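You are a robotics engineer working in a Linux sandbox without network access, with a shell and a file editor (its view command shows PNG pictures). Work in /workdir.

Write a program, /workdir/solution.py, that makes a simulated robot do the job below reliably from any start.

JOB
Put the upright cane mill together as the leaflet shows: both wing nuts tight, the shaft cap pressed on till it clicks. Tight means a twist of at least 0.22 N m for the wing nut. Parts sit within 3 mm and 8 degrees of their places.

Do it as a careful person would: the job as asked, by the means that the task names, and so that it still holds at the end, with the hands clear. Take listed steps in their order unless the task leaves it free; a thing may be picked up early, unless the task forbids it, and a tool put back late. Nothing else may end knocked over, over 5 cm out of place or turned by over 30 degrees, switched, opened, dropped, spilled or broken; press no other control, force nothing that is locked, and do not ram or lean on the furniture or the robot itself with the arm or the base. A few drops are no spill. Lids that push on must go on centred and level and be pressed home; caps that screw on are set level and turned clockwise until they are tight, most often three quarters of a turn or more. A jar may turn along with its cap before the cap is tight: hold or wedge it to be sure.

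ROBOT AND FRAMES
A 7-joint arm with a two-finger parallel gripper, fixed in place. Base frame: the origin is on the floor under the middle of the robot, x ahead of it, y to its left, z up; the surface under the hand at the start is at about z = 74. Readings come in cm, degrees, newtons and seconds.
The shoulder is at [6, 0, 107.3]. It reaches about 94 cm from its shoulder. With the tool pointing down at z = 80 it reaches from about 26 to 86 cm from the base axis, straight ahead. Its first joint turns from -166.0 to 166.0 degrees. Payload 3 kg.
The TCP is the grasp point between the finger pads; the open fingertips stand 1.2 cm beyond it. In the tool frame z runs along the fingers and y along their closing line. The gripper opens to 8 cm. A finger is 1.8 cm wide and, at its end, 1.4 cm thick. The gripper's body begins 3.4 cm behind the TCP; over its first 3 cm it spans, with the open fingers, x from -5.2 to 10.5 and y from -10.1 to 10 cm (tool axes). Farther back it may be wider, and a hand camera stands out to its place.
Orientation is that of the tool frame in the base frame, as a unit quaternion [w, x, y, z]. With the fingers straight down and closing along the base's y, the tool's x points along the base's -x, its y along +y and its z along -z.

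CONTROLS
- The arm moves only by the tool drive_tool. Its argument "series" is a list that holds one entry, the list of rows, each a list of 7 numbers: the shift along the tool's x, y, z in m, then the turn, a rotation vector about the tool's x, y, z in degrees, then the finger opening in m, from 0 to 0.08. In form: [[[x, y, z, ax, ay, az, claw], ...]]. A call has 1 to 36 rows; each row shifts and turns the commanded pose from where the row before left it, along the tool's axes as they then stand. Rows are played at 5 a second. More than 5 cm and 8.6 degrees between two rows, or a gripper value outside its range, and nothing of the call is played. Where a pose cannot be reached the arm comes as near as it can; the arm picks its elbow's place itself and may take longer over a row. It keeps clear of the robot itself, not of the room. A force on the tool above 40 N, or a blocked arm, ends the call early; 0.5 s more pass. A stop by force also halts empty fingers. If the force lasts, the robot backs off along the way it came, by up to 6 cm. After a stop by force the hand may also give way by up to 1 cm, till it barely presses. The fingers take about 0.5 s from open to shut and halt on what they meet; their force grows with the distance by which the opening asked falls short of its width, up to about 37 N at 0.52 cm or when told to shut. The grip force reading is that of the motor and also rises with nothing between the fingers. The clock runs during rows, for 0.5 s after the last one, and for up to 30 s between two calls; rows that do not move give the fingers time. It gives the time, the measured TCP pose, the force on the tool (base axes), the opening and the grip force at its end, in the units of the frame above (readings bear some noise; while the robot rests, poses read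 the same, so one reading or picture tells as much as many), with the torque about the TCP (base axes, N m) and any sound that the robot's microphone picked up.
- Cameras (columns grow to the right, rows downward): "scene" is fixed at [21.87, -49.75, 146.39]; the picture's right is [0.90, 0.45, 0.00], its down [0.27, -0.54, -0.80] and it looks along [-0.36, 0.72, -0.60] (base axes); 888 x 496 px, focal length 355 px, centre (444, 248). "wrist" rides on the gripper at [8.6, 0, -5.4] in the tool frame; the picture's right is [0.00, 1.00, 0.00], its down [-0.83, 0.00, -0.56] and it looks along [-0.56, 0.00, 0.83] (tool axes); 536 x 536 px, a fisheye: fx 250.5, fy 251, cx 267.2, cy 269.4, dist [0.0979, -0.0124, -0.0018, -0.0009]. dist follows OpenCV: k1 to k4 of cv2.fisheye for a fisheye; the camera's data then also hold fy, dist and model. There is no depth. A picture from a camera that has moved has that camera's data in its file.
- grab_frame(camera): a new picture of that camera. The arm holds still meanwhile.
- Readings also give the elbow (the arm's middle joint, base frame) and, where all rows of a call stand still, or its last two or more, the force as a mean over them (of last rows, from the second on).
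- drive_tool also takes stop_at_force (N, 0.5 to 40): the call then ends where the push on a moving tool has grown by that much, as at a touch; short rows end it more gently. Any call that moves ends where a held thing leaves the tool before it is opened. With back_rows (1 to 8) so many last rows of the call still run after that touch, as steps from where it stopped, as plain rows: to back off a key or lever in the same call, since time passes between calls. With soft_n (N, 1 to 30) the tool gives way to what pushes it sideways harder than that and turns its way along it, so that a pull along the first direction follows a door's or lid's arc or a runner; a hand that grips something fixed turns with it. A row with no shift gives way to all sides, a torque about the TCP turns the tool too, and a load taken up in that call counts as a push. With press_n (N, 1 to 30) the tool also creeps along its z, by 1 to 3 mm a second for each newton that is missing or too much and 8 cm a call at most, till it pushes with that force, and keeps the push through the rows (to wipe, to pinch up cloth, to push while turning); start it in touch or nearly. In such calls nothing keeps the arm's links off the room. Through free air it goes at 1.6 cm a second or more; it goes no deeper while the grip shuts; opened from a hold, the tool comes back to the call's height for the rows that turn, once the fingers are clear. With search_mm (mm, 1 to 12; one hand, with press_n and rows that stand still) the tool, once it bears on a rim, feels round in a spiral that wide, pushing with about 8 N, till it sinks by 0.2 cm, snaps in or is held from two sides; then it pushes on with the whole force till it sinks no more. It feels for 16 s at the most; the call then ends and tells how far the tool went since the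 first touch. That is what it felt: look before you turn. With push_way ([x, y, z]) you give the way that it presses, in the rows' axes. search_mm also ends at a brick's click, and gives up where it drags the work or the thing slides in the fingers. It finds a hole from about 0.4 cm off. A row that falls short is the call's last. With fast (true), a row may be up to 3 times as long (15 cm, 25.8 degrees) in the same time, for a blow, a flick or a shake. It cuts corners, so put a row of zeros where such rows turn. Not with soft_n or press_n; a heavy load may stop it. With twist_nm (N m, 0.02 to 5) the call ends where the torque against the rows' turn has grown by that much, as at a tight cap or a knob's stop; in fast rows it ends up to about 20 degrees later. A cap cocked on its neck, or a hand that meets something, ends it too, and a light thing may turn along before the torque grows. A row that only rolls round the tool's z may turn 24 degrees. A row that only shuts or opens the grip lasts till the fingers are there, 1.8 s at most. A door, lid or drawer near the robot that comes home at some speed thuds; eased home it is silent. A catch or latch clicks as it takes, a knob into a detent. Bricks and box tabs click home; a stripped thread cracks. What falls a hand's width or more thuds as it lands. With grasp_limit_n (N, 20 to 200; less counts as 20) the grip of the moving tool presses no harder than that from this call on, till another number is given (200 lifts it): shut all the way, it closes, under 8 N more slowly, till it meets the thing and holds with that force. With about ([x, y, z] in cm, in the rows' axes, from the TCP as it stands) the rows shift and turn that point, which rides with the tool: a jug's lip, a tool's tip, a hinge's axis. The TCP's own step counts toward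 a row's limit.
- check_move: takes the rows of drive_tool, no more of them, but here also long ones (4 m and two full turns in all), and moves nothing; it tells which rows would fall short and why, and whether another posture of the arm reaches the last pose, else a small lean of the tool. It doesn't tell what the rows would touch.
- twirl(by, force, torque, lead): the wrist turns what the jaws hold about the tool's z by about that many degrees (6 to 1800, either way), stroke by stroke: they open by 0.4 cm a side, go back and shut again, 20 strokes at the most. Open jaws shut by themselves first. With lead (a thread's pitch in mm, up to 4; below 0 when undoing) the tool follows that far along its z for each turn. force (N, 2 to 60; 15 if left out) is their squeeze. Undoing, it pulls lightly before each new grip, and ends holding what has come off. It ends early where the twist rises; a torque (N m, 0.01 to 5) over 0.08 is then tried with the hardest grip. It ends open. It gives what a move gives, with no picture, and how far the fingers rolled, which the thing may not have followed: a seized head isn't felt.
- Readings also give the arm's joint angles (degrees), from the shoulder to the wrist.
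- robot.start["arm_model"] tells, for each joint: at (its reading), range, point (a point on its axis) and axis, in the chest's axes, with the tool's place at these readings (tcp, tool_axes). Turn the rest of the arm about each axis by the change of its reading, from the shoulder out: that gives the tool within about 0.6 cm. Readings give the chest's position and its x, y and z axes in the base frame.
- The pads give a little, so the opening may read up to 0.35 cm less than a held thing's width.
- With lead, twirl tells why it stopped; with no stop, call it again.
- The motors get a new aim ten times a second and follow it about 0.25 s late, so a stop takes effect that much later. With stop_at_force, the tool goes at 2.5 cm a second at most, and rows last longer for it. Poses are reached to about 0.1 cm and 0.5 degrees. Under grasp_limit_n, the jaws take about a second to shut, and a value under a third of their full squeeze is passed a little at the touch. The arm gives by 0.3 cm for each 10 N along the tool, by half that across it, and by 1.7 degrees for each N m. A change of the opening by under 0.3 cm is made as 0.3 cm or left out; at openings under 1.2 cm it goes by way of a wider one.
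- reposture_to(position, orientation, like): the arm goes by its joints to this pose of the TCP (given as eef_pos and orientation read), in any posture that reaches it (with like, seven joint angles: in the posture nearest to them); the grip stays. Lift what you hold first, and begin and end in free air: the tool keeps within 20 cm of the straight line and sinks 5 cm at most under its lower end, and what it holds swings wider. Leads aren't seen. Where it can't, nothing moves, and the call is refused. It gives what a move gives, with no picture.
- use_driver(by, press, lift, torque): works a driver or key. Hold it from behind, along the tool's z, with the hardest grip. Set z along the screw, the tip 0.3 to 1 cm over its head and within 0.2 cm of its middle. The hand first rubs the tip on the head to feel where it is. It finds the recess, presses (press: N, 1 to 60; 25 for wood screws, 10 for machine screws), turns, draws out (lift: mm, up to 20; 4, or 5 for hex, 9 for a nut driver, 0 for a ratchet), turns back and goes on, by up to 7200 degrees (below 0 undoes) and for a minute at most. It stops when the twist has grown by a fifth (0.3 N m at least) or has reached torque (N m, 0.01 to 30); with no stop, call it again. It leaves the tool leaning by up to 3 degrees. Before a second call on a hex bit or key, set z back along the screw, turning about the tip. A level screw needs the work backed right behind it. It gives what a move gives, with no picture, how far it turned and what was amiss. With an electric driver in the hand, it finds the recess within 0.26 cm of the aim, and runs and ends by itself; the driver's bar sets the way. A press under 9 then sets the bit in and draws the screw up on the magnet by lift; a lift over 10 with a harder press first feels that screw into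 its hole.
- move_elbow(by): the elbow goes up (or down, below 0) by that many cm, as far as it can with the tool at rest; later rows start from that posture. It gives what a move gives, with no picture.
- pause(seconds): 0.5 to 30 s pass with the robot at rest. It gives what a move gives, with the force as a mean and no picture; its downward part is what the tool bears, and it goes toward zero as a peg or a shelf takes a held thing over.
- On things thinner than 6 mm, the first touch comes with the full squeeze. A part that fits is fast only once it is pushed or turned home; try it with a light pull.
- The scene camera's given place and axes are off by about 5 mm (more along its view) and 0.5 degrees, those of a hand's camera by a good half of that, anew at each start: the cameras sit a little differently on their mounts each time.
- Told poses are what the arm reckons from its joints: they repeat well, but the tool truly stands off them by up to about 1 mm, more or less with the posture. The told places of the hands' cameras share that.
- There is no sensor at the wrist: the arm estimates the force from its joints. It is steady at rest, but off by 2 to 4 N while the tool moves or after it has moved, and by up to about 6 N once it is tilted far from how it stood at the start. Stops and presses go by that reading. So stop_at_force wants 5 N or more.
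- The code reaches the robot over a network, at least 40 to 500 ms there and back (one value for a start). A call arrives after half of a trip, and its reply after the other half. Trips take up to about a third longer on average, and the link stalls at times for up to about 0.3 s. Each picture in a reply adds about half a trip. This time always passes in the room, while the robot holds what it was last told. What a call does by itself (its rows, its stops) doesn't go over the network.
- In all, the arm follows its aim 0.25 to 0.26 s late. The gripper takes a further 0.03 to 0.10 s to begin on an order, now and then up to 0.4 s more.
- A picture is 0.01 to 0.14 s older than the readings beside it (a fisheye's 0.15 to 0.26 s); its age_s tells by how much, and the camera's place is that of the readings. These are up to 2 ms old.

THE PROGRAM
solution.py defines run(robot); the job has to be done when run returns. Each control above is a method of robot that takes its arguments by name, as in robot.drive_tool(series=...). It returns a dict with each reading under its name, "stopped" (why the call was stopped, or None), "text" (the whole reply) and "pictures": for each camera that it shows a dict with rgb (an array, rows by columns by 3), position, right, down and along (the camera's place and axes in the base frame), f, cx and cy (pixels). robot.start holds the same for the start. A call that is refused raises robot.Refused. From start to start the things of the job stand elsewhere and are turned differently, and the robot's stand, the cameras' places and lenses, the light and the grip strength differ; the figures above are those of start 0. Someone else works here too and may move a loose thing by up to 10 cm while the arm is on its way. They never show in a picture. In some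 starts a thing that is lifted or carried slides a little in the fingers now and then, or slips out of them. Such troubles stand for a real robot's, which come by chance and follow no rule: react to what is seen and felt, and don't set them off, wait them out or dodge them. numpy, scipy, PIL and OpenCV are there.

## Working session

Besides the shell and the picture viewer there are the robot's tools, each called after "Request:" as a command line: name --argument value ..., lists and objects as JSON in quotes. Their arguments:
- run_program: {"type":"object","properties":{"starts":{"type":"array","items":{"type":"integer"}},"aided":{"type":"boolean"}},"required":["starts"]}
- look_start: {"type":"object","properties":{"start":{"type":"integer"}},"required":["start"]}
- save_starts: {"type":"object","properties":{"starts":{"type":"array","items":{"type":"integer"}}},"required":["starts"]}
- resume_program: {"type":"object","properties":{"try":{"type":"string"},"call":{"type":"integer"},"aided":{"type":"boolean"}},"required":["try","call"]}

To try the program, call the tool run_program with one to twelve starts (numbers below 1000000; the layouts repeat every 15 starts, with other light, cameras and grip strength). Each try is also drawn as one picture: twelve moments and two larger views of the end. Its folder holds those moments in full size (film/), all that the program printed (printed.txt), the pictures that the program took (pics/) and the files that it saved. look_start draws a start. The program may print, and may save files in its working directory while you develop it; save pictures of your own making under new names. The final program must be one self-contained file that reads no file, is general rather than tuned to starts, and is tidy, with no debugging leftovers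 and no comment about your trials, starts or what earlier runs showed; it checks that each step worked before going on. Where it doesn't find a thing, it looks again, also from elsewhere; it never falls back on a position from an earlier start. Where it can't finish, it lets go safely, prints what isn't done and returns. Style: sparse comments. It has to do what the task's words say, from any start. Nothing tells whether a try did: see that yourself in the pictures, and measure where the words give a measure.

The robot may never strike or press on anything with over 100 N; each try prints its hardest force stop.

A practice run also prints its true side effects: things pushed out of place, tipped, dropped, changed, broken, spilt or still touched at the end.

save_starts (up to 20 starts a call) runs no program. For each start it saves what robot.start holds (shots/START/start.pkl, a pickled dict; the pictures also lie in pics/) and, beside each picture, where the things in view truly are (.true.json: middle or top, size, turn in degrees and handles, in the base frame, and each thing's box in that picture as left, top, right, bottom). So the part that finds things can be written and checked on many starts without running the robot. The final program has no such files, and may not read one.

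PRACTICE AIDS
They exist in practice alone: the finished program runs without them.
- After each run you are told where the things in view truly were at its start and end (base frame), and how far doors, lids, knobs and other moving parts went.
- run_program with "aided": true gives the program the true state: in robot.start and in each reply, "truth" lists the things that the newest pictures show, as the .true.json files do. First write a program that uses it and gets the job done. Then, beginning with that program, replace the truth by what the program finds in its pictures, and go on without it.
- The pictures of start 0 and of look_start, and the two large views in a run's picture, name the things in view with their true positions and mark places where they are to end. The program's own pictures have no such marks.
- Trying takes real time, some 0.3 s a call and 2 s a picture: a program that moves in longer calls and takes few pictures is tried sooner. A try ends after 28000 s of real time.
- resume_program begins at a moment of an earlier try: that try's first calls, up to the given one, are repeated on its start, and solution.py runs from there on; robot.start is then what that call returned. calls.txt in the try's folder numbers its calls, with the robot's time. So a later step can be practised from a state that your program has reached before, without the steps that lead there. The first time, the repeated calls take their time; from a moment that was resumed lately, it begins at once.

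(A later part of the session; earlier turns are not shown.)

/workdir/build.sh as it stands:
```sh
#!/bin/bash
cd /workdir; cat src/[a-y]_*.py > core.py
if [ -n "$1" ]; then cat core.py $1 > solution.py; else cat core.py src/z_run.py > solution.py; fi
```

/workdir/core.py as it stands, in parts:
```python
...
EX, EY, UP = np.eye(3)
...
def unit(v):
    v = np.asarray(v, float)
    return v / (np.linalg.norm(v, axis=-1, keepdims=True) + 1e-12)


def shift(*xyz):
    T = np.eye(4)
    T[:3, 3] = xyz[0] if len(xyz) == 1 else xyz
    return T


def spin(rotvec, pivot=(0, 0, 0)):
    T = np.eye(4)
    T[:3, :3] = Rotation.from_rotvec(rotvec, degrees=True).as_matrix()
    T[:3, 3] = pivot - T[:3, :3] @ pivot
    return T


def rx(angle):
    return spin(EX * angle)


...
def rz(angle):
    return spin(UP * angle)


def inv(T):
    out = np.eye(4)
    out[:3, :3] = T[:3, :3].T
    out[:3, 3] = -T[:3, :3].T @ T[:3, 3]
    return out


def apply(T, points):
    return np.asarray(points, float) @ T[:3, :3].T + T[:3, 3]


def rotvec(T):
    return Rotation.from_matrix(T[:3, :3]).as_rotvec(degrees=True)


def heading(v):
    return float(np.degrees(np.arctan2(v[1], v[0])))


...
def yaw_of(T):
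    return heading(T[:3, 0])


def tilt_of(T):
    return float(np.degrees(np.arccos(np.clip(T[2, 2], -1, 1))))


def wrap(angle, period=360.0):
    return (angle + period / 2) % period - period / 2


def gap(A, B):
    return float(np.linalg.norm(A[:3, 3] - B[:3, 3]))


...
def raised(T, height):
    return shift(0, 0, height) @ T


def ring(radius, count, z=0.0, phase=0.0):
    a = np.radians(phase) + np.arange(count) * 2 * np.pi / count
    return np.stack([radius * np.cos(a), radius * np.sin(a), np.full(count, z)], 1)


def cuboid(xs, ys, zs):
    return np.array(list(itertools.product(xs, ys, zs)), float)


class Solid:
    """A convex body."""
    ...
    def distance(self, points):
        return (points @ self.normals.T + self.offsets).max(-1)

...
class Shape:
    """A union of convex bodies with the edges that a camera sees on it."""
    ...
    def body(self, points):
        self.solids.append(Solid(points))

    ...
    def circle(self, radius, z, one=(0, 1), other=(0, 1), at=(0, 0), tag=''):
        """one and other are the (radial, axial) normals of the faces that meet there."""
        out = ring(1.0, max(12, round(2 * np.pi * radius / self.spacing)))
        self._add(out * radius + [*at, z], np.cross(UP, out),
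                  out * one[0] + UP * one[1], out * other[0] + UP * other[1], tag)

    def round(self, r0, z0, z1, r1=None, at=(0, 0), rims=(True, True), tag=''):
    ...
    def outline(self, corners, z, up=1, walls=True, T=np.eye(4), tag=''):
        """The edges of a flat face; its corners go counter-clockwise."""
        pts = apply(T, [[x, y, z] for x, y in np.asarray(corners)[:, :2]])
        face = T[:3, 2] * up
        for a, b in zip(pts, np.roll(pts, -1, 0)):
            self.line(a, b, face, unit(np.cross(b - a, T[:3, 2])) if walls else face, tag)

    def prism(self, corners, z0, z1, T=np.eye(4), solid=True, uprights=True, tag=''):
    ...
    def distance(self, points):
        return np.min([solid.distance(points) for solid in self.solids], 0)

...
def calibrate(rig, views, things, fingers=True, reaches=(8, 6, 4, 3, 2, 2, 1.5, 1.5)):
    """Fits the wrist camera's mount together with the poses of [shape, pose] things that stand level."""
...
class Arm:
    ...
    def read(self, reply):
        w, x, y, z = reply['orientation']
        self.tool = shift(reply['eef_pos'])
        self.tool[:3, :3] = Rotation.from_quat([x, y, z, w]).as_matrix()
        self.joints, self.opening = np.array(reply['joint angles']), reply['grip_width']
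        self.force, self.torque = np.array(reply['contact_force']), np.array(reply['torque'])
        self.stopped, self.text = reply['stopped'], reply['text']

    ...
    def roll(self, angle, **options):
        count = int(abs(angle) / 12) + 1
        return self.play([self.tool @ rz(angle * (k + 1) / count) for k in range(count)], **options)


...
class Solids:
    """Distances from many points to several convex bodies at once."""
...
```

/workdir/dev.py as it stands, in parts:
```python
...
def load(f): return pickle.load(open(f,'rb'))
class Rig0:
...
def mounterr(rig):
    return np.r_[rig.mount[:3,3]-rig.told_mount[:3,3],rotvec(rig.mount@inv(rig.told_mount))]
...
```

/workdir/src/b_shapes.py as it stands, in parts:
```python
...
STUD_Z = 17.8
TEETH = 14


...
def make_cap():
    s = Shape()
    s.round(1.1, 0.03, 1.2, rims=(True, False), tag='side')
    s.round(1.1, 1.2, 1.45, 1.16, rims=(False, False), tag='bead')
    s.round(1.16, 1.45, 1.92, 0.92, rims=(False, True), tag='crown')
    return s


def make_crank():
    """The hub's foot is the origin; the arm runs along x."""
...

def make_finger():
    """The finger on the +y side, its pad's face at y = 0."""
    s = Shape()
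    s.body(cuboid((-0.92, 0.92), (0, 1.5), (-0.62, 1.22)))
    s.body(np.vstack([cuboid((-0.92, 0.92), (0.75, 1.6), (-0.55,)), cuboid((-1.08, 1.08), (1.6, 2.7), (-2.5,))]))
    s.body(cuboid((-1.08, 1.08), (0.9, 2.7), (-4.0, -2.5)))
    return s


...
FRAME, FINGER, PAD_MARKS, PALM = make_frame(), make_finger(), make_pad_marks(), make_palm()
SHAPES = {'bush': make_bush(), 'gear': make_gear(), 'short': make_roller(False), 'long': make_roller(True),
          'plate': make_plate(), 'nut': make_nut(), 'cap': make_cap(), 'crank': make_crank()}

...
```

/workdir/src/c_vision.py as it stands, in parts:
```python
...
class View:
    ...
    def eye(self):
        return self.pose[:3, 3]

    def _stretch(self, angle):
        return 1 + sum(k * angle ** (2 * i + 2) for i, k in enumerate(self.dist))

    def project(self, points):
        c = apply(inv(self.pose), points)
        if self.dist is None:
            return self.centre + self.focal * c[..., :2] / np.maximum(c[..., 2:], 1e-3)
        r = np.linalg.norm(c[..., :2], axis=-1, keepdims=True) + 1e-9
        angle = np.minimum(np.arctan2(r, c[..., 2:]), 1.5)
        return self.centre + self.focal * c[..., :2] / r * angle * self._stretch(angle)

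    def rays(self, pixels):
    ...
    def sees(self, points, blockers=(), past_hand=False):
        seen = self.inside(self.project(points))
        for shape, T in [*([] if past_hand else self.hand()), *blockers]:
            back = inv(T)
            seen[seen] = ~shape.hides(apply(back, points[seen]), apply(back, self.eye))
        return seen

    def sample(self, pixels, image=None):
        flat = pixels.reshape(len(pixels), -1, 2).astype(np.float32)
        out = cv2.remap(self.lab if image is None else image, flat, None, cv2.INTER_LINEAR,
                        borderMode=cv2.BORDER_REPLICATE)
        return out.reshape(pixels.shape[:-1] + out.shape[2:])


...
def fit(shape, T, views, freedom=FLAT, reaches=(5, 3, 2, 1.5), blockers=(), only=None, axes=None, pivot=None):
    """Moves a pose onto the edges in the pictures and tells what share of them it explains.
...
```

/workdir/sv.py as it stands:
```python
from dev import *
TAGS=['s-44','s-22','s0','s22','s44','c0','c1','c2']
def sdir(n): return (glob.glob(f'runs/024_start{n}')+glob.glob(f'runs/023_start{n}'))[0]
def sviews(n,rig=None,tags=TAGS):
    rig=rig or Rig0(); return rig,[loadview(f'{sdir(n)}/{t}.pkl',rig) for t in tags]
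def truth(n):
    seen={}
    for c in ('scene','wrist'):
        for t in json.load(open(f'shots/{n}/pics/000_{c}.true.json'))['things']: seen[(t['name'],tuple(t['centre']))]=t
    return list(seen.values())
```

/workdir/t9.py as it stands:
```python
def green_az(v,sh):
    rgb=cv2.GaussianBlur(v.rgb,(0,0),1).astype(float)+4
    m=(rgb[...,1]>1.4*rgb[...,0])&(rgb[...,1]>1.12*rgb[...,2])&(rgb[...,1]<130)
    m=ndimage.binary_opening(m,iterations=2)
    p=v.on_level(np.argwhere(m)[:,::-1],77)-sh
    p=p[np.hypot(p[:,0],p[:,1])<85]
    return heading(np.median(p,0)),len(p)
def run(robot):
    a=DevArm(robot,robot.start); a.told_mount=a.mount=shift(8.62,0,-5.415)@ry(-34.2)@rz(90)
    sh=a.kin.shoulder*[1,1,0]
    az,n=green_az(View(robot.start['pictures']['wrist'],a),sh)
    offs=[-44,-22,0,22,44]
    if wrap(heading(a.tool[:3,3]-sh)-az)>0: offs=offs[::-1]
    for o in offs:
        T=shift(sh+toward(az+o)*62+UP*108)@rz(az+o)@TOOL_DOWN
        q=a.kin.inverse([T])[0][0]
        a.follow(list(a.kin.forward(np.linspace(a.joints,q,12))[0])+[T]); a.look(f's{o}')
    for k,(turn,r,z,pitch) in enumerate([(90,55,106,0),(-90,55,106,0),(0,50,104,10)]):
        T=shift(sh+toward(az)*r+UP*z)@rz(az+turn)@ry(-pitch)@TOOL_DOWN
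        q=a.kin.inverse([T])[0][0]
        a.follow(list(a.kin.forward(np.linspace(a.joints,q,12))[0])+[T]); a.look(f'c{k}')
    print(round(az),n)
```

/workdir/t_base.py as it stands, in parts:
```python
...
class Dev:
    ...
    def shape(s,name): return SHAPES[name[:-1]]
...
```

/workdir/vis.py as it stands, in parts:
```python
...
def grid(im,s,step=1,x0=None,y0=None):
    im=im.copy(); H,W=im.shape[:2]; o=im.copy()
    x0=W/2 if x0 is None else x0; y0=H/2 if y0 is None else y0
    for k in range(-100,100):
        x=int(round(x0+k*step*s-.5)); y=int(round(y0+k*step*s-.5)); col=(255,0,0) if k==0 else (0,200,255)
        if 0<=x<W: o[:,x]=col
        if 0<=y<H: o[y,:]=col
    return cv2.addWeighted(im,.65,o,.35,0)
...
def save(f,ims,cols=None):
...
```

View /workdir/v/a.png

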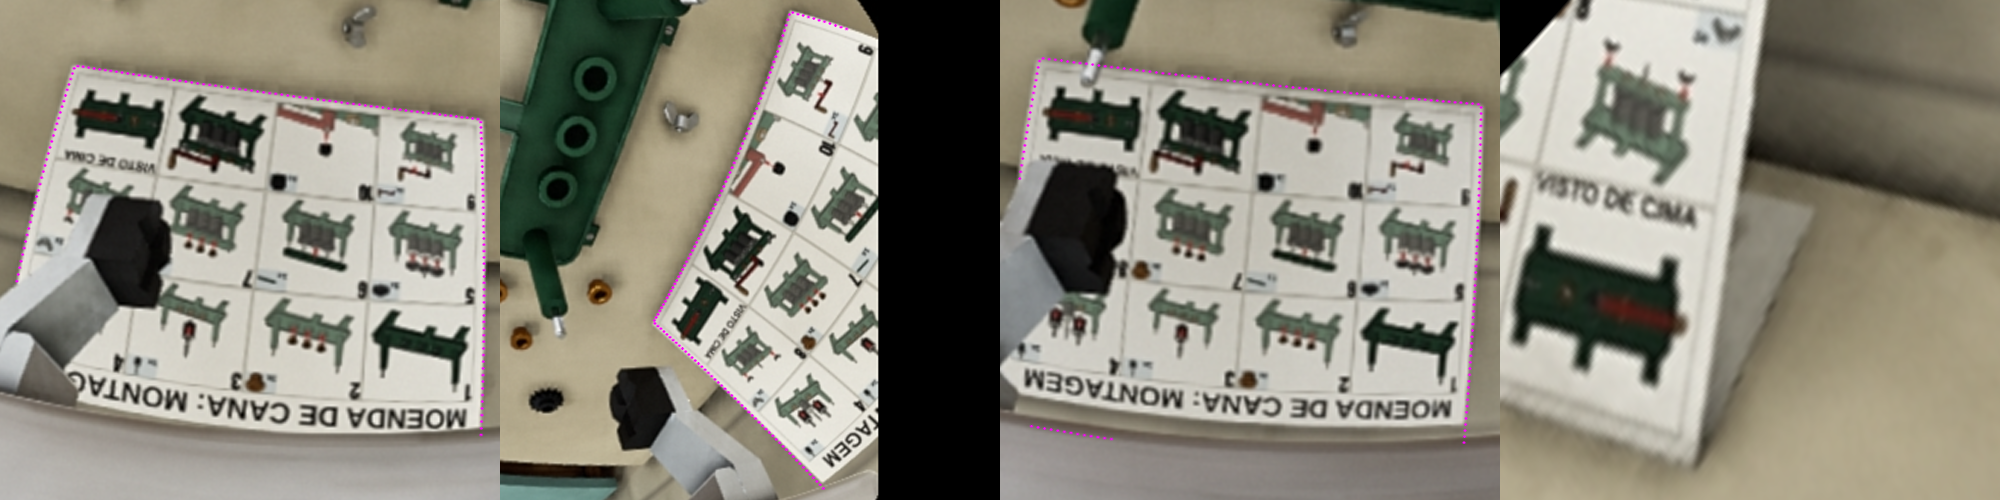

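```bash
cd /workdir && python3 - <<'E'
s=open('src/b_shapes.py').read()
s=s.replace('''def make_finger():''','''def make_rack():
    s = Shape(0.5, 0.8)
    s.prism([(-12, -10), (12, -10), (12, 10), (-12, 10)], 0, RACK_Z, uprights=False, tag='board')
    s.body(cuboid((3.2, 5.4), (-8.4, -3.0), (RACK_Z, 5.0)))
    for x in (-8, 0, 8):
        s.circle(0.8, RACK_Z, at=(x, 5), tag='hole')
    return s


def make_leaflet():
    s = Shape(0.8, 1.0)
    card = [(-21, 0), (21, 0), (21, 30), (-21, 30)]
    s.outline(card, 0, walls=False, T=rx(62), tag='card')
    s.body(np.vstack([apply(rx(62), np.c_[card, np.zeros(4)]), cuboid((-21, 21), (15,), (0,))]))
    return s


def make_finger():''')
s=s.replace("TEETH = 14\n","RACK_Z = 2.6\nTEETH = 14\n")
s=s.replace("""'cap': make_cap(), 'crank': make_crank()}""","""'cap': make_cap(), 'crank': make_crank(),
          'frame': FRAME, 'rack': make_rack(), 'leaflet': make_leaflet()}""")
open('src/b_shapes.py','w').write(s)
s=open('src/c_vision.py').read()
s=s.replace('''        return 1 + sum(k * angle ** (2 * i + 2) for i, k in enumerate(self.dist))''','''        return np.polyval([*self.dist[::-1], 1], angle * angle)''')
s=s.replace('''        r = np.linalg.norm(c[..., :2], axis=-1, keepdims=True) + 1e-9
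        angle = np.minimum(np.arctan2(r, c[..., 2:]), 1.5)
        return self.centre + self.focal * c[..., :2] / r * angle * self._stretch(angle)''','''        r = np.sqrt(c[..., :1] ** 2 + c[..., 1:2] ** 2) + 1e-9
        angle = np.minimum(np.arctan2(r, c[..., 2:]), 1.5)
        return self.centre + self.focal * c[..., :2] * (angle * self._stretch(angle) / r)''')
open('src/c_vision.py','w').write(s)
E
cat > src/d_find.py <<'E'


# ---------------------------------------------------------------- finding the things

Look = collections.namedtuple('Look', 'colours core size tilts period')
LOOKS = {'frame': Look(('green',), (0, 0, 3), 6.0, (0,), 360),
         'leaflet': Look(('steel', 'green', 'black', 'bronze', 'red'), (0, 9, 5), 7.0, (0,), 360),
         'rack': Look(('bronze', 'black'), (0, 0, 2.6), 6.0, (0,), 360),
         'crank': Look(('red', 'bronze'), (6.5, 0, 2.9), 3.5, (0,), 360),
         'plate': Look(('green',), (0, 0, 0.7), 6.0, (0,), 180),
         'gear': Look(('black', 'steel'), (0, 0, 1.1), 1.5, (0, 180), 180),
         'bush': Look(('bronze', 'black', 'red'), (0, 0, 1.4), 0.9, (0, 180, 90, 70), 0),
         'cap': Look(('black', 'steel'), (0, 0, 1.0), 0.7, (0, 180, 90), 0),
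         'long': Look(('steel', 'black'), (0, 0, 5), 1.6, range(0, 91, 6), 60),
         'short': Look(('steel', 'black'), (0, 0, 5), 1.6, range(0, 91, 6), 60),
         'nut': Look(('steel',), (0, 0, 1.2), 0.9, (117, 0, 180), 180)}
CELL = 0.4


def ramp(x, zero, one):
    return np.clip((x - zero) / (one - zero), 0, 1)


def tones(view):
    """Redness, blueness and brightness on a log scale."""
    red, green, blue = np.log(cv2.GaussianBlur(view.rgb.astype(np.float32), (0, 0), 0.8) + 6).transpose(2, 0, 1)
    return np.dstack([red - green, blue - green, (red + green + blue) / 3])


def table_tone(views, table):
    """The commonest bright colour under the camera."""
    disc = np.vstack([ring(r, 8 * r) for r in range(2, 30)])
    found = []
    for view in views:
        points = disc + [*view.eye[:2], table]
        found.append(view.sample(view.project(points[view.sees(points)]), tones(view)))
    found = np.vstack(found)
    found = found[found[:, 2] > np.percentile(found[:, 2], 40), :2]
    counts, reds, blues = np.histogram2d(*found.T, 100, [(-0.5, 0.5), (-0.7, 0.3)])
    i, j = np.unravel_index(ndimage.gaussian_filter(counts, 1.5).argmax(), counts.shape)
    return np.median(found[np.linalg.norm(found - [reds[i], blues[j]], axis=1) < 0.06], 0)


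def colour_classes(view, tone):
    red, blue, light = (tones(view) - [*tone, 0]).astype(np.float32).transpose(2, 0, 1)
    plain = light[(np.abs(red) < 0.06) & (np.abs(blue) < 0.06) & (light > 4.2)]
    light = light - (np.median(plain) if len(plain) else 5.0)
    cool = blue - 0.15 * np.maximum(light, -1)
    return {'green': ramp(red, -0.15, -0.3) * ramp(blue, 0.2, 0.1),
            'bronze': ramp(blue - 0.1 * light, -0.1, -0.25) * ramp(red, -0.05, 0.05),
            'red': ramp(red + 0.5 * blue, 0.4, 0.65),
            'black': ramp(light, -0.7, -1.1) * ramp(blue, -0.1, 0.03) * ramp(np.abs(red), 0.35, 0.2),
            'steel': ramp(cool, 0.03, 0.09) * ramp(np.abs(red + 0.03), 0.25, 0.15) * ramp(light, -1.6, -1.1),
            'table': ramp(np.abs(cool), 0.09, 0.05) * ramp(np.abs(red), 0.13, 0.08) * ramp(light, -1, -0.7)}


def silhouette(view, shape, T):
    mask = np.zeros(view.rgb.shape[:2], np.uint8)
    faces = np.vstack([solid.faces for solid in shape.solids])
    t = np.arange(4)[:, None] / 4
    rims = (faces[:, :, None] * (1 - t) + np.roll(faces, -1, 1)[:, :, None] * t).reshape(len(faces), -1, 3)
    for rim in np.round(view.project(apply(T, rims))).astype(np.int32):
        cv2.fillPoly(mask, [rim], 1)
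    return mask


def grown(mask, pixels):
    kernel = cv2.getStructuringElement(cv2.MORPH_ELLIPSE, (2 * abs(pixels) + 1,) * 2)
    return (cv2.dilate if pixels > 0 else cv2.erode)(mask.astype(np.uint8), kernel) > 0


def resting(kind, tilt):
    """The pose on the floor z = 0 with the thing's core over the origin."""
    T = rx(tilt) @ shift(-np.array(LOOKS[kind].core))
    return raised(T, -apply(T, Solids(SHAPES[kind]).corners)[:, 2].min())


@functools.lru_cache(None)
def probes(kind):
    """Points of a thing that show its colour (sign 1), and points beside it that do not (sign -1)."""
    points = SHAPES[kind].points
    if kind == 'leaflet':
        card = [(x, y, 0) for x in range(-24, 25, 4) for y in (-2, 1, 4, 8, 14)]
        signs = [1 if abs(x) < 21 and y > 0 else -1 for x, y, _ in card]
        return np.maximum(apply(rx(62), card), [-99, -99, 0]), np.array(signs)
    if kind == 'crank':
        points = points[(points[:, 2] < 3.4) & (points[:, 0] < 13)]
    if kind in ('long', 'short'):
        drum = np.vstack([ring(2.0, 8, z) for z in (2.4, 5, 7.5)])
        points = np.vstack([drum, np.arange(0.5, points[:, 2].max(), 0.6)[:, None] * UP])
    else:
        points = points[np.random.default_rng(0).permutation(len(points))[:160 if kind == 'frame' else 60]]
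        points = points + 0.12 * unit(LOOKS[kind].core - points)
    return points, np.ones(len(points))


class Scan:
    """What a set of pictures says about the colours in space, given the things already known."""

    def __init__(self, views, tone, area, size):
        """The area is a pose on the table; size holds its half length and half depth."""
        self.views, self.area, self.known = views, area, []
        self.classes = [colour_classes(view, tone) for view in views]
        self.open, self.covered, self.explained = [], [], []
        for view in views:
            pixels = np.mgrid[0:view.rgb.shape[0]:4, 0:view.rgb.shape[1]:4][::-1].transpose(1, 2, 0)
            seen = view.sees((view.eye + 60 * view.rays(pixels)).reshape(-1, 3)).reshape(pixels.shape[:2])
            self.open.append(cv2.resize(grown(seen, -2).astype(np.float32), view.rgb.shape[1::-1]))
            self.covered.append(np.zeros(view.rgb.shape[:2], bool))
            self.explained.append(collections.defaultdict(bool))
        xs, ys = (np.arange(-half, half, CELL) for half in size)
        self.grid = apply(area, np.stack(np.broadcast_arrays(xs[None], ys[:, None], 0.0), -1))
        self.allowed = np.ones(self.grid.shape[:2], bool)
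        self.layers = {}

    def add(self, kind, T):
        self.known.append((SHAPES[kind], T))
        self.layers = {}
        for view, covered, explained in zip(self.views, self.covered, self.explained):
            mask = silhouette(view, SHAPES[kind], T)
            covered |= mask > 0
            wide = grown(mask, 3)
            explained['steel'] |= wide & ~grown(mask, -2)
            for colour in LOOKS[kind].colours:
                explained[colour] |= wide

    def evidence(self, colour, points):
        """From 1 where all pictures show the colour to -1 where none does."""
        if colour not in self.layers:
            self.layers[colour] = []
            for classes, free, covered, explained in zip(self.classes, self.open, self.covered, self.explained):
                weight = free * np.where(covered, np.maximum(classes[colour], 0.1), 1) * (1 - explained[colour])
                self.layers[colour].append(np.dstack([(2 * classes[colour] - 1) * weight, weight]).astype(np.float32))
        total = sum(view.sample(view.project(points), layer) for view, layer in zip(self.views, self.layers[colour]))
        return total[..., 0] / (total[..., 1] + 0.4)

    def table_outline(self):
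        top = ndimage.binary_opening(self.evidence('table', self.grid) > 0.3, iterations=3)
        labels, _ = ndimage.label(top)
        sizes = np.bincount(labels[top], minlength=2)
        return cv2.convexHull(self.grid[sizes[labels] > 0.15 * sizes.max(), :2].astype(np.float32))[:, 0]

    def keep_within(self, outline):
        self.allowed = Solid(np.vstack([np.c_[outline, np.full(len(outline), z)] for z in (-99, 999)])).distance(self.grid) < 0

    def spots(self, kind, floor, count):
        look = LOOKS[kind]
        heights = {round(apply(resting(kind, tilt), look.core)[2] / 1.3) * 1.3 for tilt in look.tilts}
        seen = np.max([ndimage.gaussian_filter(
            ramp(self.evidence(look.colours[0], self.grid + UP * (floor + height)), -0.3, 1) * self.allowed,
            look.size / CELL) for height in heights], 0)
        peaks = (seen == ndimage.maximum_filter(seen, int(2 * look.size / CELL) + 1)) & (seen > max(0.03, 0.15 * seen.max()))
        return self.grid[peaks][np.argsort(-seen[peaks])[:count]] + UP * floor

    def match(self, kind, poses):
        points, signs = probes(kind)
        points = np.einsum('nij,pj->npi', poses[:, :3, :3], points) + poses[:, None, :3, 3]
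        return (self.evidence(LOOKS[kind].colours[0], points) * signs).mean(1)

    def guesses(self, kind, spot, tilts):
        """The poses near a spot that cover most of the thing's colour, one for each way it may lie."""
        look, random = LOOKS[kind], np.random.default_rng(0)
        rests = np.array([resting(kind, tilt) for tilt in tilts])
        count = 250 if look.size < 2 and len(rests) == 1 else 900
        spread = np.array([0.6 * look.size, 0.6 * look.size, 25, len(rests) / 12])
        tries = np.c_[random.normal(0, spread[0], (count, 2)), random.uniform(0, 360, count), random.uniform(0, len(rests), count)]
        for shrink in (0.5, 0.3, 0.15, 0.08, 0):
            poses = np.tile(np.eye(4), (count, 1, 1))
            poses[:, :3, :3] = Rotation.from_rotvec(tries[:, 2:3] * UP, degrees=True).as_matrix()
            poses[:, :3, 3] = spot + np.c_[tries[:, :2], np.zeros(count)]
            poses = poses @ rests[np.clip(tries[:, 3].astype(int), 0, len(rests) - 1)]
            order = np.argsort(-self.match(kind, poses))
            tries = np.repeat(tries[order[:count // 25]], 25, 0) + random.normal(0, 1, (count, 4)) * spread * shrink
        return poses[order[0]]
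E
cat > e6.py <<'E'
from sv import *
import sys,time
for n in map(int,sys.argv[1:]):
    t0=time.time()
    rig,vs=sviews(n); tone=table_tone(vs,74)
    c=np.mean([v.eye for v in vs[:5]],0); az=heading(c-[6,0,0])
    sc=Scan(vs,tone,shift(6,0,74)@rz(az-90)@shift(0,62,0),(75,42)); t1=time.time()
    out=sc.table_outline(); sc.keep_within(out); t2=time.time()
    ims=[]
    for kind,floor in (('frame',0),('leaflet',0),('rack',0),('crank',2.6),('plate',0)):
        sp=sc.spots(kind,floor,1); T=sc.guesses(kind,sp[0],[0]); m=sc.match(kind,T[None])[0]
        res=[fit(SHAPES[kind],T@spin(UP*a,np.array(LOOKS[kind].core,float)*(kind!='leaflet')),vs,(2,2,0,0,0,.5),reaches=(8,5,3,2),blockers=sc.known) for a in (0,180)]
        res=[(T2,sh,sc.match(kind,T2[None])[0]) for T2,sh in res]
        T2,sh,m2=max(res,key=lambda r:r[1]+r[2]); sc.add(kind,T2)
        print(n,kind,T2[:2,3].round(1),'%.1f'%yaw_of(T2),'moved %.1f %.0f'%(gap(T,T2),wrap(yaw_of(T2)-yaw_of(T))),'m %.2f'%m,[np.round(r[1:],2) for r in res])
    print(tone,'times',np.diff([t0,t1,t2,time.time()]),cv2.minAreaRect(out)[1])
E
./build.sh t9.py; python3 e6.py 0 3 13
```

```text
0 frame [40.9 53.7] -44.9 moved 0.6 -2 m 0.72 [array([0.43, 0.65]), array([0.42, 0.64])]
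0 leaflet [57.3 67.2] -42.2 moved 1.2 3 m 0.57 [array([0.56, 0.52]), array([0.  , 0.13])]
0 rack [14.7 69.9] 134.9 moved 0.4 2 m 0.76 [array([0.46, 0.71]), array([0.5 , 0.66])]
0 crank [ 4.9 71.3] -45.3 moved 0.0 -1 m 0.81 [array([0.53, 0.79]), array([0.32, 0.51])]
0 plate [34.8 37.9] -45.9 moved 0.1 -179 m 0.76 [array([0.49, 0.73]), array([0.49, 0.74])]
[ 0.049 -0.163] times [0.363 0.078 2.833] (80.77825164794922, 132.600341796875)
3 frame [41.3 39.7] -45.1 moved 0.3 -1 m 0.66 [array([0.33, 0.64]), array([0.33, 0.61])]
3 leaflet [64.8 49.3] -45.2 moved 1.1 2 m 0.75 [array([0.38, 0.71]), array([0.  , 0.04])]
3 rack [14.6 56. ] -148.8 moved 0.4 -1 m 0.62 [array([0.08, 0.61]), array([0.08, 0.47])]
3 crank [66.1 61.3] -16.3 moved 0.0 0 m 0.00 [array([0., 0.]), array([0., 0.])]
3 plate [26.3 27.6] 131.6 moved 0.2 1 m 0.64 [array([0.46, 0.6 ]), array([0.46, 0.58])]
[ 0.108 -0.178] times [0.254 0.045 1.672] (80.40001678466797, 146.79998779296875)
13 frame [62.3 18.9] -89.9 moved 0.3 -2 m 0.69 [array([0.33, 0.67]), array([0.33, 0.65])]
13 leaflet [81.9 23.8] -100.3 moved 0.6 1 m 0.74 [array([0.4, 0.7]), array([0.37, 0.16])]
13 rack [53.4 46.4] 93.9 moved 0.9 -0 m 0.64 [array([0.36, 0.56]), array([0.38, 0.46])]
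13 crank [47.1 54. ] -85.9 moved 0.8 -1 m 0.81 [array([0.5 , 0.77]), array([0.35, 0.44])]
13 plate [44.8 19.1] 64.5 moved 0.2 1 m 0.70 [array([0.33, 0.66]), array([0.33, 0.62])]
[ 0.09  -0.264] times [0.236 0.05  1.882] (130.72386169433594, 91.0533218383789)
```

```bash
cd /workdir && python3 - <<'E'
from sv import *
for n in range(15):
    rig,vs=sviews(n); tone=table_tone(vs,74)
    t=[t for t in truth(n) if 'crank' in t['name']][0]
    T=shift(t['centre'])@rz(t['yaw'])@shift(-7.3,0,-4.8)
    P=apply(T,[[x,0,3.2] for x in range(2,11)]); o=[]
    for v in vs:
        k=v.sees(P)
        if k.any(): o.append(v.sample(v.project(P[k]),tones(v)))
    o=np.vstack(o)-[*tone,5.1]
    print(n,np.percentile(o,[15,50,85],axis=0).T.round(2).tolist(),t['yaw'],t['foot_top_z'])
E
```

```text
0 [[0.82, 1.3, 1.46], [-0.15, 0.01, 0.08], [-1.31, -1.06, -0.76]] -45.0 [76.6, 86.2]
1 [[0.24, 1.17, 1.45], [-0.28, -0.04, 0.05], [-1.14, -0.93, -0.39]] -39.0 [76.6, 86.2]
2 [[0.42, 1.34, 1.51], [-0.53, -0.07, 0.0], [-1.24, -1.05, -0.78]] -136.0 [76.6, 86.2]
3 [[0.67, 1.04, 1.2], [-0.05, 0.02, 0.08], [-0.99, -0.77, -0.54]] -45.0 [76.6, 86.2]
4 [[0.68, 0.85, 1.37], [-0.04, 0.03, 0.07], [-1.28, -0.75, -0.61]] -40.0 [76.6, 86.2]
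5 [[1.05, 1.36, 1.68], [-0.13, -0.02, 0.07], [-1.6, -1.15, -0.8]] -45.0 [76.6, 86.2]
6 [[0.67, 0.75, 1.35], [-0.08, -0.01, 0.06], [-1.02, -0.48, -0.29]] -40.0 [76.6, 86.2]
7 [[0.89, 0.96, 1.49], [-0.06, 0.09, 0.11], [-1.49, -0.83, -0.76]] -89.0 [76.6, 86.2]
8 [[0.79, 0.95, 1.48], [-0.16, 0.07, 0.1], [-1.49, -1.02, -0.65]] -93.0 [76.6, 86.2]
9 [[1.25, 1.34, 1.42], [-0.22, -0.04, 0.02], [-1.16, -1.08, -0.96]] -74.0 [76.6, 86.2]
10 [[0.94, 1.04, 1.36], [-0.07, 0.05, 0.08], [-1.16, -0.69, -0.62]] -53.0 [76.6, 86.2]
11 [[0.8, 1.01, 1.37], [-0.07, 0.04, 0.09], [-1.09, -0.63, -0.36]] -45.0 [76.6, 86.2]
12 [[0.74, 1.13, 1.4], [-0.24, -0.05, 0.02], [-1.09, -0.85, -0.51]] -48.0 [76.6, 86.2]
13 [[0.81, 1.13, 1.53], [-0.13, -0.0, 0.04], [-1.6, -1.04, -0.81]] -86.0 [76.6, 86.2]
14 [[0.84, 1.09, 1.39], [-0.14, 0.04, 0.07], [-1.16, -0.81, -0.75]] -45.0 [76.6, 86.2]
```

```bash
cd /workdir && python3 - <<'E'
s=open('src/d_find.py').read()
a=s.index('@functools.lru_cache(None)\ndef probes'); b=s.index('class Scan')
s=s[:a]+'''@functools.lru_cache(None)
def probes(kind):
    """Points of a thing that show its colour, and points beside it that do not."""
    shape, inside, beside = SHAPES[kind], SHAPES[kind].points, np.zeros((0, 3))
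    if kind == 'leaflet':
        card = np.array([(x, y, 0) for x in range(-24, 25, 4) for y in (-2, 1, 4, 8, 14)])
        points, on = np.maximum(apply(rx(62), card), [-99, -99, 0]), (np.abs(card[:, 0]) < 21) & (card[:, 1] > 0)
        return points[on], points[~on]
    if kind in ('frame', 'rack', 'plate'):
        level = np.mgrid[-15:15.1:1.5, -12:12.1:1.5, 0:1].reshape(3, -1).T + UP * 0.8 * LOOKS[kind].core[2]
        distance = shape.distance(level)
        return level[(distance < 0) & (shape.distance(level * [1.3, 1.3, 1]) > -0.1)], level[(distance > 0.6) & (distance < 2.6)]
    if kind in ('long', 'short'):
        axis = np.arange(0.5, 17, 0.6)[:, None] * UP
        drum = np.vstack([ring(2.0, 8, z) for z in (2.4, 5, 7.5)])
        return np.vstack([drum, axis[shape.distance(axis) < 0]]), axis[shape.distance(axis) > 0.5]
    if kind == 'crank':
        inside = inside[(inside[:, 2] < 3.4) & (inside[:, 0] < 13)]
    inside = inside[np.random.default_rng(0).permutation(len(inside))[:60]]
    return inside + 0.12 * unit(LOOKS[kind].core - inside), beside


'''+s[b:]
s=s.replace('"""From 1 where all pictures show the colour to -1 where none does."""','"""From 1 where all pictures show the colour to 0 where none does."""')
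s=s.replace("np.dstack([(2 * classes[colour] - 1) * weight, weight])","np.dstack([classes[colour] * weight, weight])")
s=s.replace("return total[..., 0] / (total[..., 1] + 0.4)","return (total[..., 0] + 0.09) / (total[..., 1] + 0.3)")
s=s.replace("self.grid) > 0.3, iter","self.grid) > 0.65, iter")
a=s.index('    def spots'); 
s=s[:a]+'''    def spot(self, kind, floor):
        """Where most of the thing's colour is left unexplained."""
        look = LOOKS[kind]
        heights = {round(apply(resting(kind, tilt), look.core)[2] / 1.3) * 1.3 for tilt in look.tilts}
        seen = np.max([ndimage.gaussian_filter(
            ramp(self.evidence(look.colours[0], self.grid + UP * (floor + height)), 0.35, 1) * self.allowed,
            look.size / CELL) for height in heights], 0)
        return self.grid.reshape(-1, 3)[seen.argmax()] + UP * floor if seen.max() > 0.02 else None

    def match(self, kind, poses):
        inside, beside = probes(kind)
        points = np.einsum('nij,pj->npi', poses[:, :3, :3], np.vstack([inside, beside])) + poses[:, None, :3, 3]
        seen = self.evidence(LOOKS[kind].colours[0], points)
        return (seen[:, :len(inside)].sum(1) - seen[:, len(inside):].sum(1)) / len(inside)

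    def guess(self, kind, spot, tilts, yaws=(0, 360)):
        """The pose near a spot that covers most of the thing's colour."""
        look, random = LOOKS[kind], np.random.default_rng(0)
        rests = np.array([resting(kind, tilt) for tilt in tilts])
        count = 200 if len(rests) == 1 else 700
        spread = np.array([0.6 * look.size, 0.6 * look.size, 25, len(rests) / 8])
        tries = np.c_[random.normal(0, spread[0], (count, 2)), random.uniform(*yaws, count), random.uniform(0, len(rests), count)]
        for shrink in (0.5, 0.3, 0.15, 0.08, 0):
            poses = np.tile(np.eye(4), (count, 1, 1))
            poses[:, :3, :3] = Rotation.from_rotvec(tries[:, 2:3] * UP, degrees=True).as_matrix()
            poses[:, :3, 3] = spot + np.c_[tries[:, :2], np.zeros(count)]
            poses = poses @ rests[np.clip(tries[:, 3].astype(int), 0, len(rests) - 1)]
            order = np.argsort(-self.match(kind, poses))
            tries = np.repeat(tries[order[:count // 20]], 20, 0) + random.normal(0, 1, (count, 4)) * spread * shrink
        return poses[order[0]]

    def explain(self, kind, spot):
        """The score and pose of the best way for this kind of thing to lie at the spot."""
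        look, options = LOOKS[kind], []
        groups = [(0,), look.tilts[1:]] if kind in ROLLERS else [(tilt,) for tilt in look.tilts]
        for tilts in groups:
            for yaws in ((0, 90), (90, 180), (180, 270), (270, 360)) if look.size > 3 else ((0, 360),):
                T = self.guess(kind, spot, tilts, yaws)
                T, share = fit(SHAPES[kind], T, self.views, (1, 1, 0.3, 0.3, 0.3, 0.5) if len(tilts) > 1 else (1, 1, 0, 0, 0, 0.5),
                               (5, 3, 2) if look.size < 3 else (8, 5, 3, 2), self.known, pivot=np.array(look.core))
                match = self.match(kind, T[None])[0]
                options.append((match + share + 0.05 * (tilts[0] == look.tilts[0]), T, match, share))
        self.options = options
        return max(options, key=lambda option: option[0])[:2]
'''
s=s.replace("CELL = 0.4\n","ROLLERS = ('long', 'short')\nCELL = 0.4\n")
open('src/d_find.py','w').write(s)
E
cat > e6.py <<'E'
from sv import *
import sys,time
K={'bronze bush':('bush',(0,0,1.1)),'black gear':('gear',(0,0,1.1)),'short roller':('short',(0,0,6.55)),'long drive roller':('long',(0,0,8.6)),'green bridge plate':('plate',(0,0,.7)),'wing nut':('nut',(0,0,1.2)),'red crank':('crank',(7.3,0,4.8))}
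def versus(n,kind,T):
    c=[(np.linalg.norm(apply(T,K[t['name']][1])-t['centre']),t) for t in truth(n) if K[t['name']][0]==kind]
    if not c: return ''
    d,t=min(c,key=lambda x:x[0]); return ('BAD ' if d>.6 or abs(t['tilt']-tilt_of(T))>5 else '')+'err %.2f tilt %.0f/%.0f'%(d,tilt_of(T),t['tilt'])
if __name__=='__main__':
  for n in map(int,sys.argv[1:]):
    t0=time.time()
    rig,vs=sviews(n); vs=vs[:5]+vs[7:]; tone=table_tone(vs,74)
    c=np.mean([v.eye for v in vs[:5]],0); az=heading(c-[6,0,0])
    sc=Scan(vs,tone,shift(6,0,74)@rz(az-90)@shift(0,62,0),(75,42))
    out=sc.table_outline(); sc.keep_within(out); found=[]
    for kinds,floor,count in ((('frame',),0,1),(('leaflet',),0,1),(('rack',),0,1),(('crank',),2.6,1),(('plate',),0,1),(('gear',),0,3),(('bush',),0,6),(('cap',),0,1),(ROLLERS,0,3),(('nut',),0,2)):
      for i in range(count):
        sp=sc.spot(kinds[0],floor)
        if sp is None: print(n,kinds,'BAD none'); continue
        res=[(*sc.explain(k,sp),k,sc.options) for k in kinds]; s,T,kind,opt=max(res,key=lambda r:r[0]); sc.add(kind,T); found.append((kind,T))
        print(n,kind,T[:2,3].round(1),'%.0f'%yaw_of(T),'s %.2f'%s,' '.join('%.2f+%.2f'%o[2:] for r in res for o in r[3]),versus(n,kind,T))
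        if kind=='frame':
            th=[[FRAME,T]]; sh=calibrate(rig,vs,th); print(n,'calib',mounterr(rig).round(2),th[0][1][:3,3].round(2),'%.2f'%sh); sc.known[0]=(FRAME,th[0][1]); found[0]=(kind,th[0][1])
    print(n,'time %.1f'%(time.time()-t0)); pickle.dump((found,rig.mount,out),open(f'v/found{n}.pkl','wb'))
E
./build.sh t9.py; python3 e6.py 3 13
```

```text
3 frame [41.3 39.8] -45 s 1.16 0.29+0.09 0.69+0.36 -0.01+0.08 0.75+0.36 
3 calib [ 0.32  0.21 -0.17  0.24  0.17  0.05] [41.   39.5  73.91] 0.52
3 leaflet [64.4 49.3] -45 s 1.33 0.60+0.14 0.61+0.00 0.63+0.14 0.78+0.49 
3 rack [14.9 55.8] -45 s 1.31 0.41+0.20 0.78+0.46 0.41+0.19 0.78+0.48 
3 crank [-3.9 83.7] -129 s 0.80 0.55+0.11 0.60+0.08 0.59+0.12 0.64+0.12 BAD err 32.00 tilt 0/0
3 plate [16.  43.6] 173 s -0.25 -0.36+0.06 -0.41+0.03 -0.36+0.06 -0.41+0.03 BAD err 19.13 tilt 0/0
3 gear [75.  12.1] -124 s 1.31 0.82+0.44 0.73+0.31 err 0.14 tilt 0/0
3 gear [66. 33.] -80 s 1.28 0.80+0.43 0.74+0.26 err 0.18 tilt 0/0
3 gear [71.  -1.4] -30 s 1.31 0.78+0.48 0.78+0.40 err 0.12 tilt 0/0
3 bush [106.1   6.9] -24 s 0.99 0.79+0.14 0.78+0.14 0.81+0.12 0.79+0.10 BAD err 40.42 tilt 0/0
3 bush [67.1 17.4] 81 s 1.47 0.87+0.55 0.83+0.41 0.88+0.34 0.85+0.38 err 0.09 tilt 0/0
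3 bush [59.1 12. ] -22 s 1.50 0.88+0.57 0.83+0.37 0.89+0.31 0.89+0.30 err 0.09 tilt 0/0
3 bush [43.7 18.5] 111 s 1.51 0.89+0.57 0.77+0.29 0.88+0.26 0.85+0.28 err 0.10 tilt 0/0
3 bush [48.6 44.1] 106 s 1.52 0.87+0.60 0.81+0.42 0.85+0.32 0.86+0.29 err 0.11 tilt 0/0
3 bush [50.7  9.6] -137 s 1.35 0.76+0.54 0.76+0.32 0.75+0.25 0.77+0.25 err 0.15 tilt 0/0
3 cap [ 5.7 97.5] -29 s 0.94 0.69+0.20 0.63+0.19 0.62+0.26 
3 short [48.  54.1] 81 s 1.39 0.81+0.35 0.82+0.21 0.90+0.44 0.90+0.46 err 0.13 tilt 0/0
3 long [25.1 50.3] 48 s 1.09 0.79+0.13 0.84+0.25 0.77+0.18 0.77+0.25 BAD err 0.33 tilt 25/14
3 short [33.3 58.9] -143 s 1.37 0.74+0.38 0.75+0.42 0.82+0.50 0.81+0.53 err 0.10 tilt 0/0
3 nut [95.5 48.8] 123 s 0.94 0.73+0.17 0.75+0.03 0.77+0.12 BAD err 27.94 tilt 117/117
3 nut [99.1 45.9] -20 s 1.00 0.69+0.26 0.69+0.18 0.70+0.20 BAD err 26.86 tilt 117/117
3 time 9.6
13 frame [62.3 18.9] -90 s 1.08 0.62+0.34 0.62+0.34 0.69+0.34 0.69+0.34 
13 calib [-0.15  0.03 -0.1   0.11  0.5   0.27] [62.23 18.73 73.21] 0.46
13 leaflet [81.7 23.2] -100 s 1.20 0.63+0.00 0.66+0.00 0.77+0.38 0.71+0.16 
13 rack [53.4 46.3] -86 s 1.22 0.83+0.31 0.83+0.31 0.83+0.34 0.83+0.34 
13 crank [47.2 53.7] -86 s 1.39 0.82+0.27 0.82+0.28 0.88+0.46 0.88+0.46 BAD err 0.92 tilt 0/0
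13 plate [44.7 19.1] 66 s 0.70 0.33+0.33 -0.27+0.09 0.33+0.32 -0.27+0.09 err 0.46 tilt 0/0
13 gear [52.2 -1.8] -132 s 1.27 0.85+0.38 0.74+0.30 err 0.36 tilt 0/0
13 gear [ 79.5 -19.1] -102 s 1.16 0.75+0.36 0.65+0.27 BAD err 0.67 tilt 0/0
13 gear [ 68.9 -12. ] -112 s 1.13 0.75+0.33 0.69+0.25 BAD err 0.70 tilt 0/0
13 bush [ 46.  -14.7] -157 s 1.34 0.81+0.47 0.83+0.46 0.77+0.35 0.79+0.32 err 0.28 tilt 0/0
13 bush [ 68.  -19.1] -24 s 1.35 0.76+0.47 0.86+0.49 0.76+0.29 0.77+0.41 BAD err 0.35 tilt 180/0
13 bush [ 51.2 -23.9] -92 s 1.39 0.80+0.53 0.80+0.45 0.72+0.32 0.74+0.33 err 0.27 tilt 0/0
13 bush [ 52.1 -16.5] 73 s 1.31 0.79+0.47 0.79+0.42 0.74+0.35 0.77+0.36 err 0.33 tilt 0/0
13 bush [ 60.  -19.3] -39 s 1.34 0.76+0.50 0.83+0.50 0.74+0.38 0.77+0.39 BAD err 0.18 tilt 180/0
13 bush [41.6 83.2] -86 s 0.77 0.53+0.19 0.51+0.24 0.51+0.25 0.55+0.20 BAD err 94.61 tilt 0/0
13 cap [70.8 -1.4] 77 s 0.95 0.45+0.45 0.50+0.35 0.50+0.29 
13 long [75.9 17.2] -26 s 1.09 0.68+0.26 0.84+0.25 0.70+0.19 0.85+0.21 BAD err 5.01 tilt 30/59
13 short [111.3   2.9] -109 s 0.92 0.69+0.09 0.83+0.07 0.74+0.04 0.79+0.12 BAD err 59.97 tilt 42/0
13 short [70.  50.6] -31 s 1.18 0.74+0.26 0.85+0.22 0.84+0.29 0.82+0.26 BAD err 0.64 tilt 0/0
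13 nut [67.7 60.2] 90 s 1.11 0.87+0.19 0.94+0.15 0.84+0.20 BAD err 64.09 tilt 117/117
13 nut [72.  63.1] 48 s 1.16 0.92+0.18 0.89+0.19 0.93+0.18 BAD err 66.73 tilt 117/117
13 time 8.3
```

```bash
cd /workdir && rm -f v/a.png && python3 - <<'E'
from sv import *
ims=[]
for n in range(15):
    s=load(f'shots/{n}/start.pkl'); a=Arm(None,s); p=s['pictures']['wrist']
    N=Rig0().told_mount
    print(n,(a.mount[:3,3]-N[:3,3]).round(2),rotvec(a.mount@inv(N)).round(2),p['f'],p['fy'],p['cx'],p['cy'],p['dist'],p.get('age_s'))
    if n in(0,3,8,13):
        rig,vs=sviews(n); vs=vs[:5]+vs[7:]; tone=table_tone(vs,74)
        c=np.mean([v.eye for v in vs[:5]],0); az=heading(c-[6,0,0])
        sc=Scan(vs,tone,shift(6,0,74)@rz(az-90)@shift(0,62,0),(85,45))
        e=sc.evidence('table',sc.grid)[::-1]; r=np.hypot(sc.grid[...,0]-6,sc.grid[...,1])[::-1]
        ims.append((np.dstack([e,e,np.where(abs(r-90)<.3,1,e)])*255).astype(np.uint8))
save('v/a.png',ims,2)
E
```

```text
0 [0.03 0.01 0.  ] [-0.06 -0.04 -0.08] 250.5 251.0 267.2 269.4 [ 0.098 -0.012 -0.002 -0.001] 0.248
1 [-0.01  0.02  0.02] [-0.06 -0.02 -0.05] 250.5 251.0 267.2 269.4 [ 0.098 -0.012 -0.002 -0.001] 0.234
2 [-0.01 -0.02  0.  ] [ 0.03  0.01 -0.03] 250.5 251.0 267.2 269.4 [ 0.098 -0.012 -0.002 -0.001] 0.202
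3 [0.03 0.01 0.03] [ 0.01 -0.1   0.02] 250.5 251.0 267.2 269.4 [ 0.098 -0.012 -0.002 -0.001] 0.197
4 [-0.01 -0.01 -0.  ] [ 0.04 -0.04  0.08] 250.5 251.0 267.2 269.4 [ 0.098 -0.012 -0.002 -0.001] 0.194
5 [ 0.01 -0.01 -0.  ] [-0.02  0.03 -0.05] 250.5 251.0 267.2 269.4 [ 0.098 -0.012 -0.002 -0.001] 0.171
6 [-0.06 -0.03 -0.02] [ 0.   -0.02 -0.01] 250.5 251.0 267.2 269.4 [ 0.098 -0.012 -0.002 -0.001] 0.228
7 [ 0.01 -0.01  0.01] [ 0.04 -0.04  0.  ] 250.5 251.0 267.2 269.4 [ 0.098 -0.012 -0.002 -0.001] 0.229
8 [ 0.02  0.01 -0.01] [-0.01 -0.03 -0.01] 250.5 251.0 267.2 269.4 [ 0.098 -0.012 -0.002 -0.001] 0.186
9 [0.03 0.04 0.02] [ 0.06 -0.1   0.13] 250.5 251.0 267.2 269.4 [ 0.098 -0.012 -0.002 -0.001] 0.171
10 [ 0.    0.   -0.01] [0.06 0.05 0.05] 250.5 251.0 267.2 269.4 [ 0.098 -0.012 -0.002 -0.001] 0.226
11 [-0.01 -0.02  0.02] [-0.05 -0.05 -0.16] 250.5 251.0 267.2 269.4 [ 0.098 -0.012 -0.002 -0.001] 0.23
12 [-0.03  0.01  0.02] [ 0.02 -0.01 -0.1 ] 250.5 251.0 267.2 269.4 [ 0.098 -0.012 -0.002 -0.001] 0.197
13 [-0.03  0.    0.  ] [-0.01 -0.03  0.08] 250.5 251.0 267.2 269.4 [ 0.098 -0.012 -0.002 -0.001] 0.17
14 [-0.01 -0.03  0.01] [-0.01  0.03 -0.04] 250.5 251.0 267.2 269.4 [ 0.098 -0.012 -0.002 -0.001] 0.182
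```

View /workdir/v/a.png

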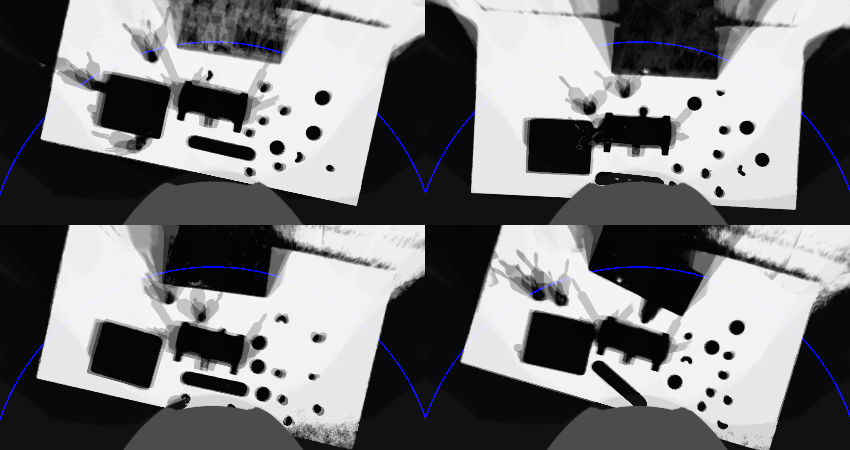

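```bash
cd /workdir && cat > e7.py <<'E'
from sv import *
from e6 import K
import sys
def truthposes(n):
    out=[]
    for t in truth(n):
        k,c=K[t['name']]
        if t['tilt']==0: out.append([k,shift(t['centre'])@rz(t['yaw'])@shift(-np.array(c))])
    return out
def frameof(n):
    rig,vs=sviews(n); tone=table_tone(vs,74)
    c=np.mean([v.eye for v in vs[:5]],0); az=heading(c-[6,0,0])
    sc=Scan(vs,tone,shift(6,0,74)@rz(az-90)@shift(0,62,0),(75,42))
    sc.allowed=np.hypot(sc.grid[...,0]-6,sc.grid[...,1])<80
    return sc.explain('frame',sc.spot('frame',0))[1]
if __name__=='__main__':
  for n in map(int,sys.argv[1:]):
    F=frameof(n)
    for fingers,parts,fs in ((1,0,1),(0,0,1),(0,1,1),(1,1,1),(0,1,.99),(0,1,1.01)):
        rig,vs=sviews(n); th=[[FRAME,F]]+[[SHAPES[k],T] for k,T in truthposes(n) if k in('bush','plate')]*parts
        for v in vs: v.focal=v.focal*fs
        t0=[t[1].copy() for t in th]
        sh=calibrate(rig,vs,th,fingers); print(n,fingers,parts,fs,mounterr(rig).round(2),th[0][1][:3,3].round(2),'%.2f'%sh,np.mean([t[1][:3,3]-T[:3,3] for t,T in zip(th[1:],t0[1:])],0).round(2) if parts else '')
E
python3 e7.py 13 3 0
```

```text
13 1 0 1 [-0.2  -0.11 -0.13 -0.63  0.88 -0.14] [61.93 19.02 73.05] 0.43 
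13 0 0 1 [ 0.33  0.28 -0.77 -0.02 -0.09 -0.11] [61.94 19.03 73.9 ] 0.60 
13 0 1 1 [ 0.3   0.28 -0.77 -0.04 -0.03 -0.14] [61.94 19.04 73.9 ] 0.68 [-0.05  0.03 -0.06]
13 1 1 1 [ 0.28  0.19 -0.53 -0.16  0.01 -0.13] [61.94 19.03 73.67] 0.64 [-0.05  0.04 -0.31]
13 0 1 0.99 [ 0.14  0.25 -0.49 -0.08 -0.13 -0.17] [61.93 19.03 73.97] 0.67 [-0.04  0.04 -0.03]
13 0 1 1.01 [ 0.46  0.31 -1.02 -0.01  0.07 -0.11] [61.94 19.05 73.79] 0.64 [-0.08  0.1  -0.06]
3 1 0 1 [ 0.34  0.19 -0.13  0.17 -0.04 -0.01] [41.06 39.61 73.84] 0.52 
3 0 0 1 [ 0.15  0.21 -0.23  0.2   0.28  0.02] [41.05 39.62 73.92] 0.44 
3 0 1 1 [ 0.2   0.2  -0.28  0.19  0.2   0.  ] [41.05 39.61 73.97] 0.52 [ 0.05 -0.   -0.02]
3 1 1 1 [ 0.34  0.19 -0.14  0.18 -0.   -0.  ] [41.05 39.6  73.83] 0.55 [ 0.05 -0.   -0.16]
3 0 1 0.99 [ 0.11  0.18  0.05  0.16 -0.   -0.01] [41.05 39.62 73.95] 0.52 [ 0.04 -0.02  0.02]
3 0 1 1.01 [ 0.26  0.23 -0.57  0.22  0.44  0.02] [41.05 39.61 73.93] 0.52 [ 0.05  0.   -0.1 ]
0 1 0 1 [ 0.   -0.18 -0.05  0.1  -0.12 -0.15] [40.98 53.61 73.94] 0.65 
0 0 0 1 [ 0.02 -0.12 -0.07  0.17 -0.14 -0.12] [40.98 53.62 73.96] 0.59 
0 0 1 1 [-0.02 -0.14 -0.12  0.14 -0.07 -0.13] [40.98 53.61 73.98] 0.66 [-0.09 -0.08  0.05]
0 1 1 1 [ 0.   -0.17 -0.06  0.1  -0.1  -0.13] [40.98 53.61 73.93] 0.68 [-0.09 -0.08 -0.01]
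0 0 1 0.99 [-0.15 -0.16  0.19  0.1  -0.22 -0.14] [40.96 53.6  74.05] 0.65 [-0.11 -0.09  0.14]
0 0 1 1.01 [ 0.12 -0.1  -0.42  0.19  0.08 -0.11] [40.98 53.64 73.9 ] 0.65 [-0.08 -0.06 -0.05]
```

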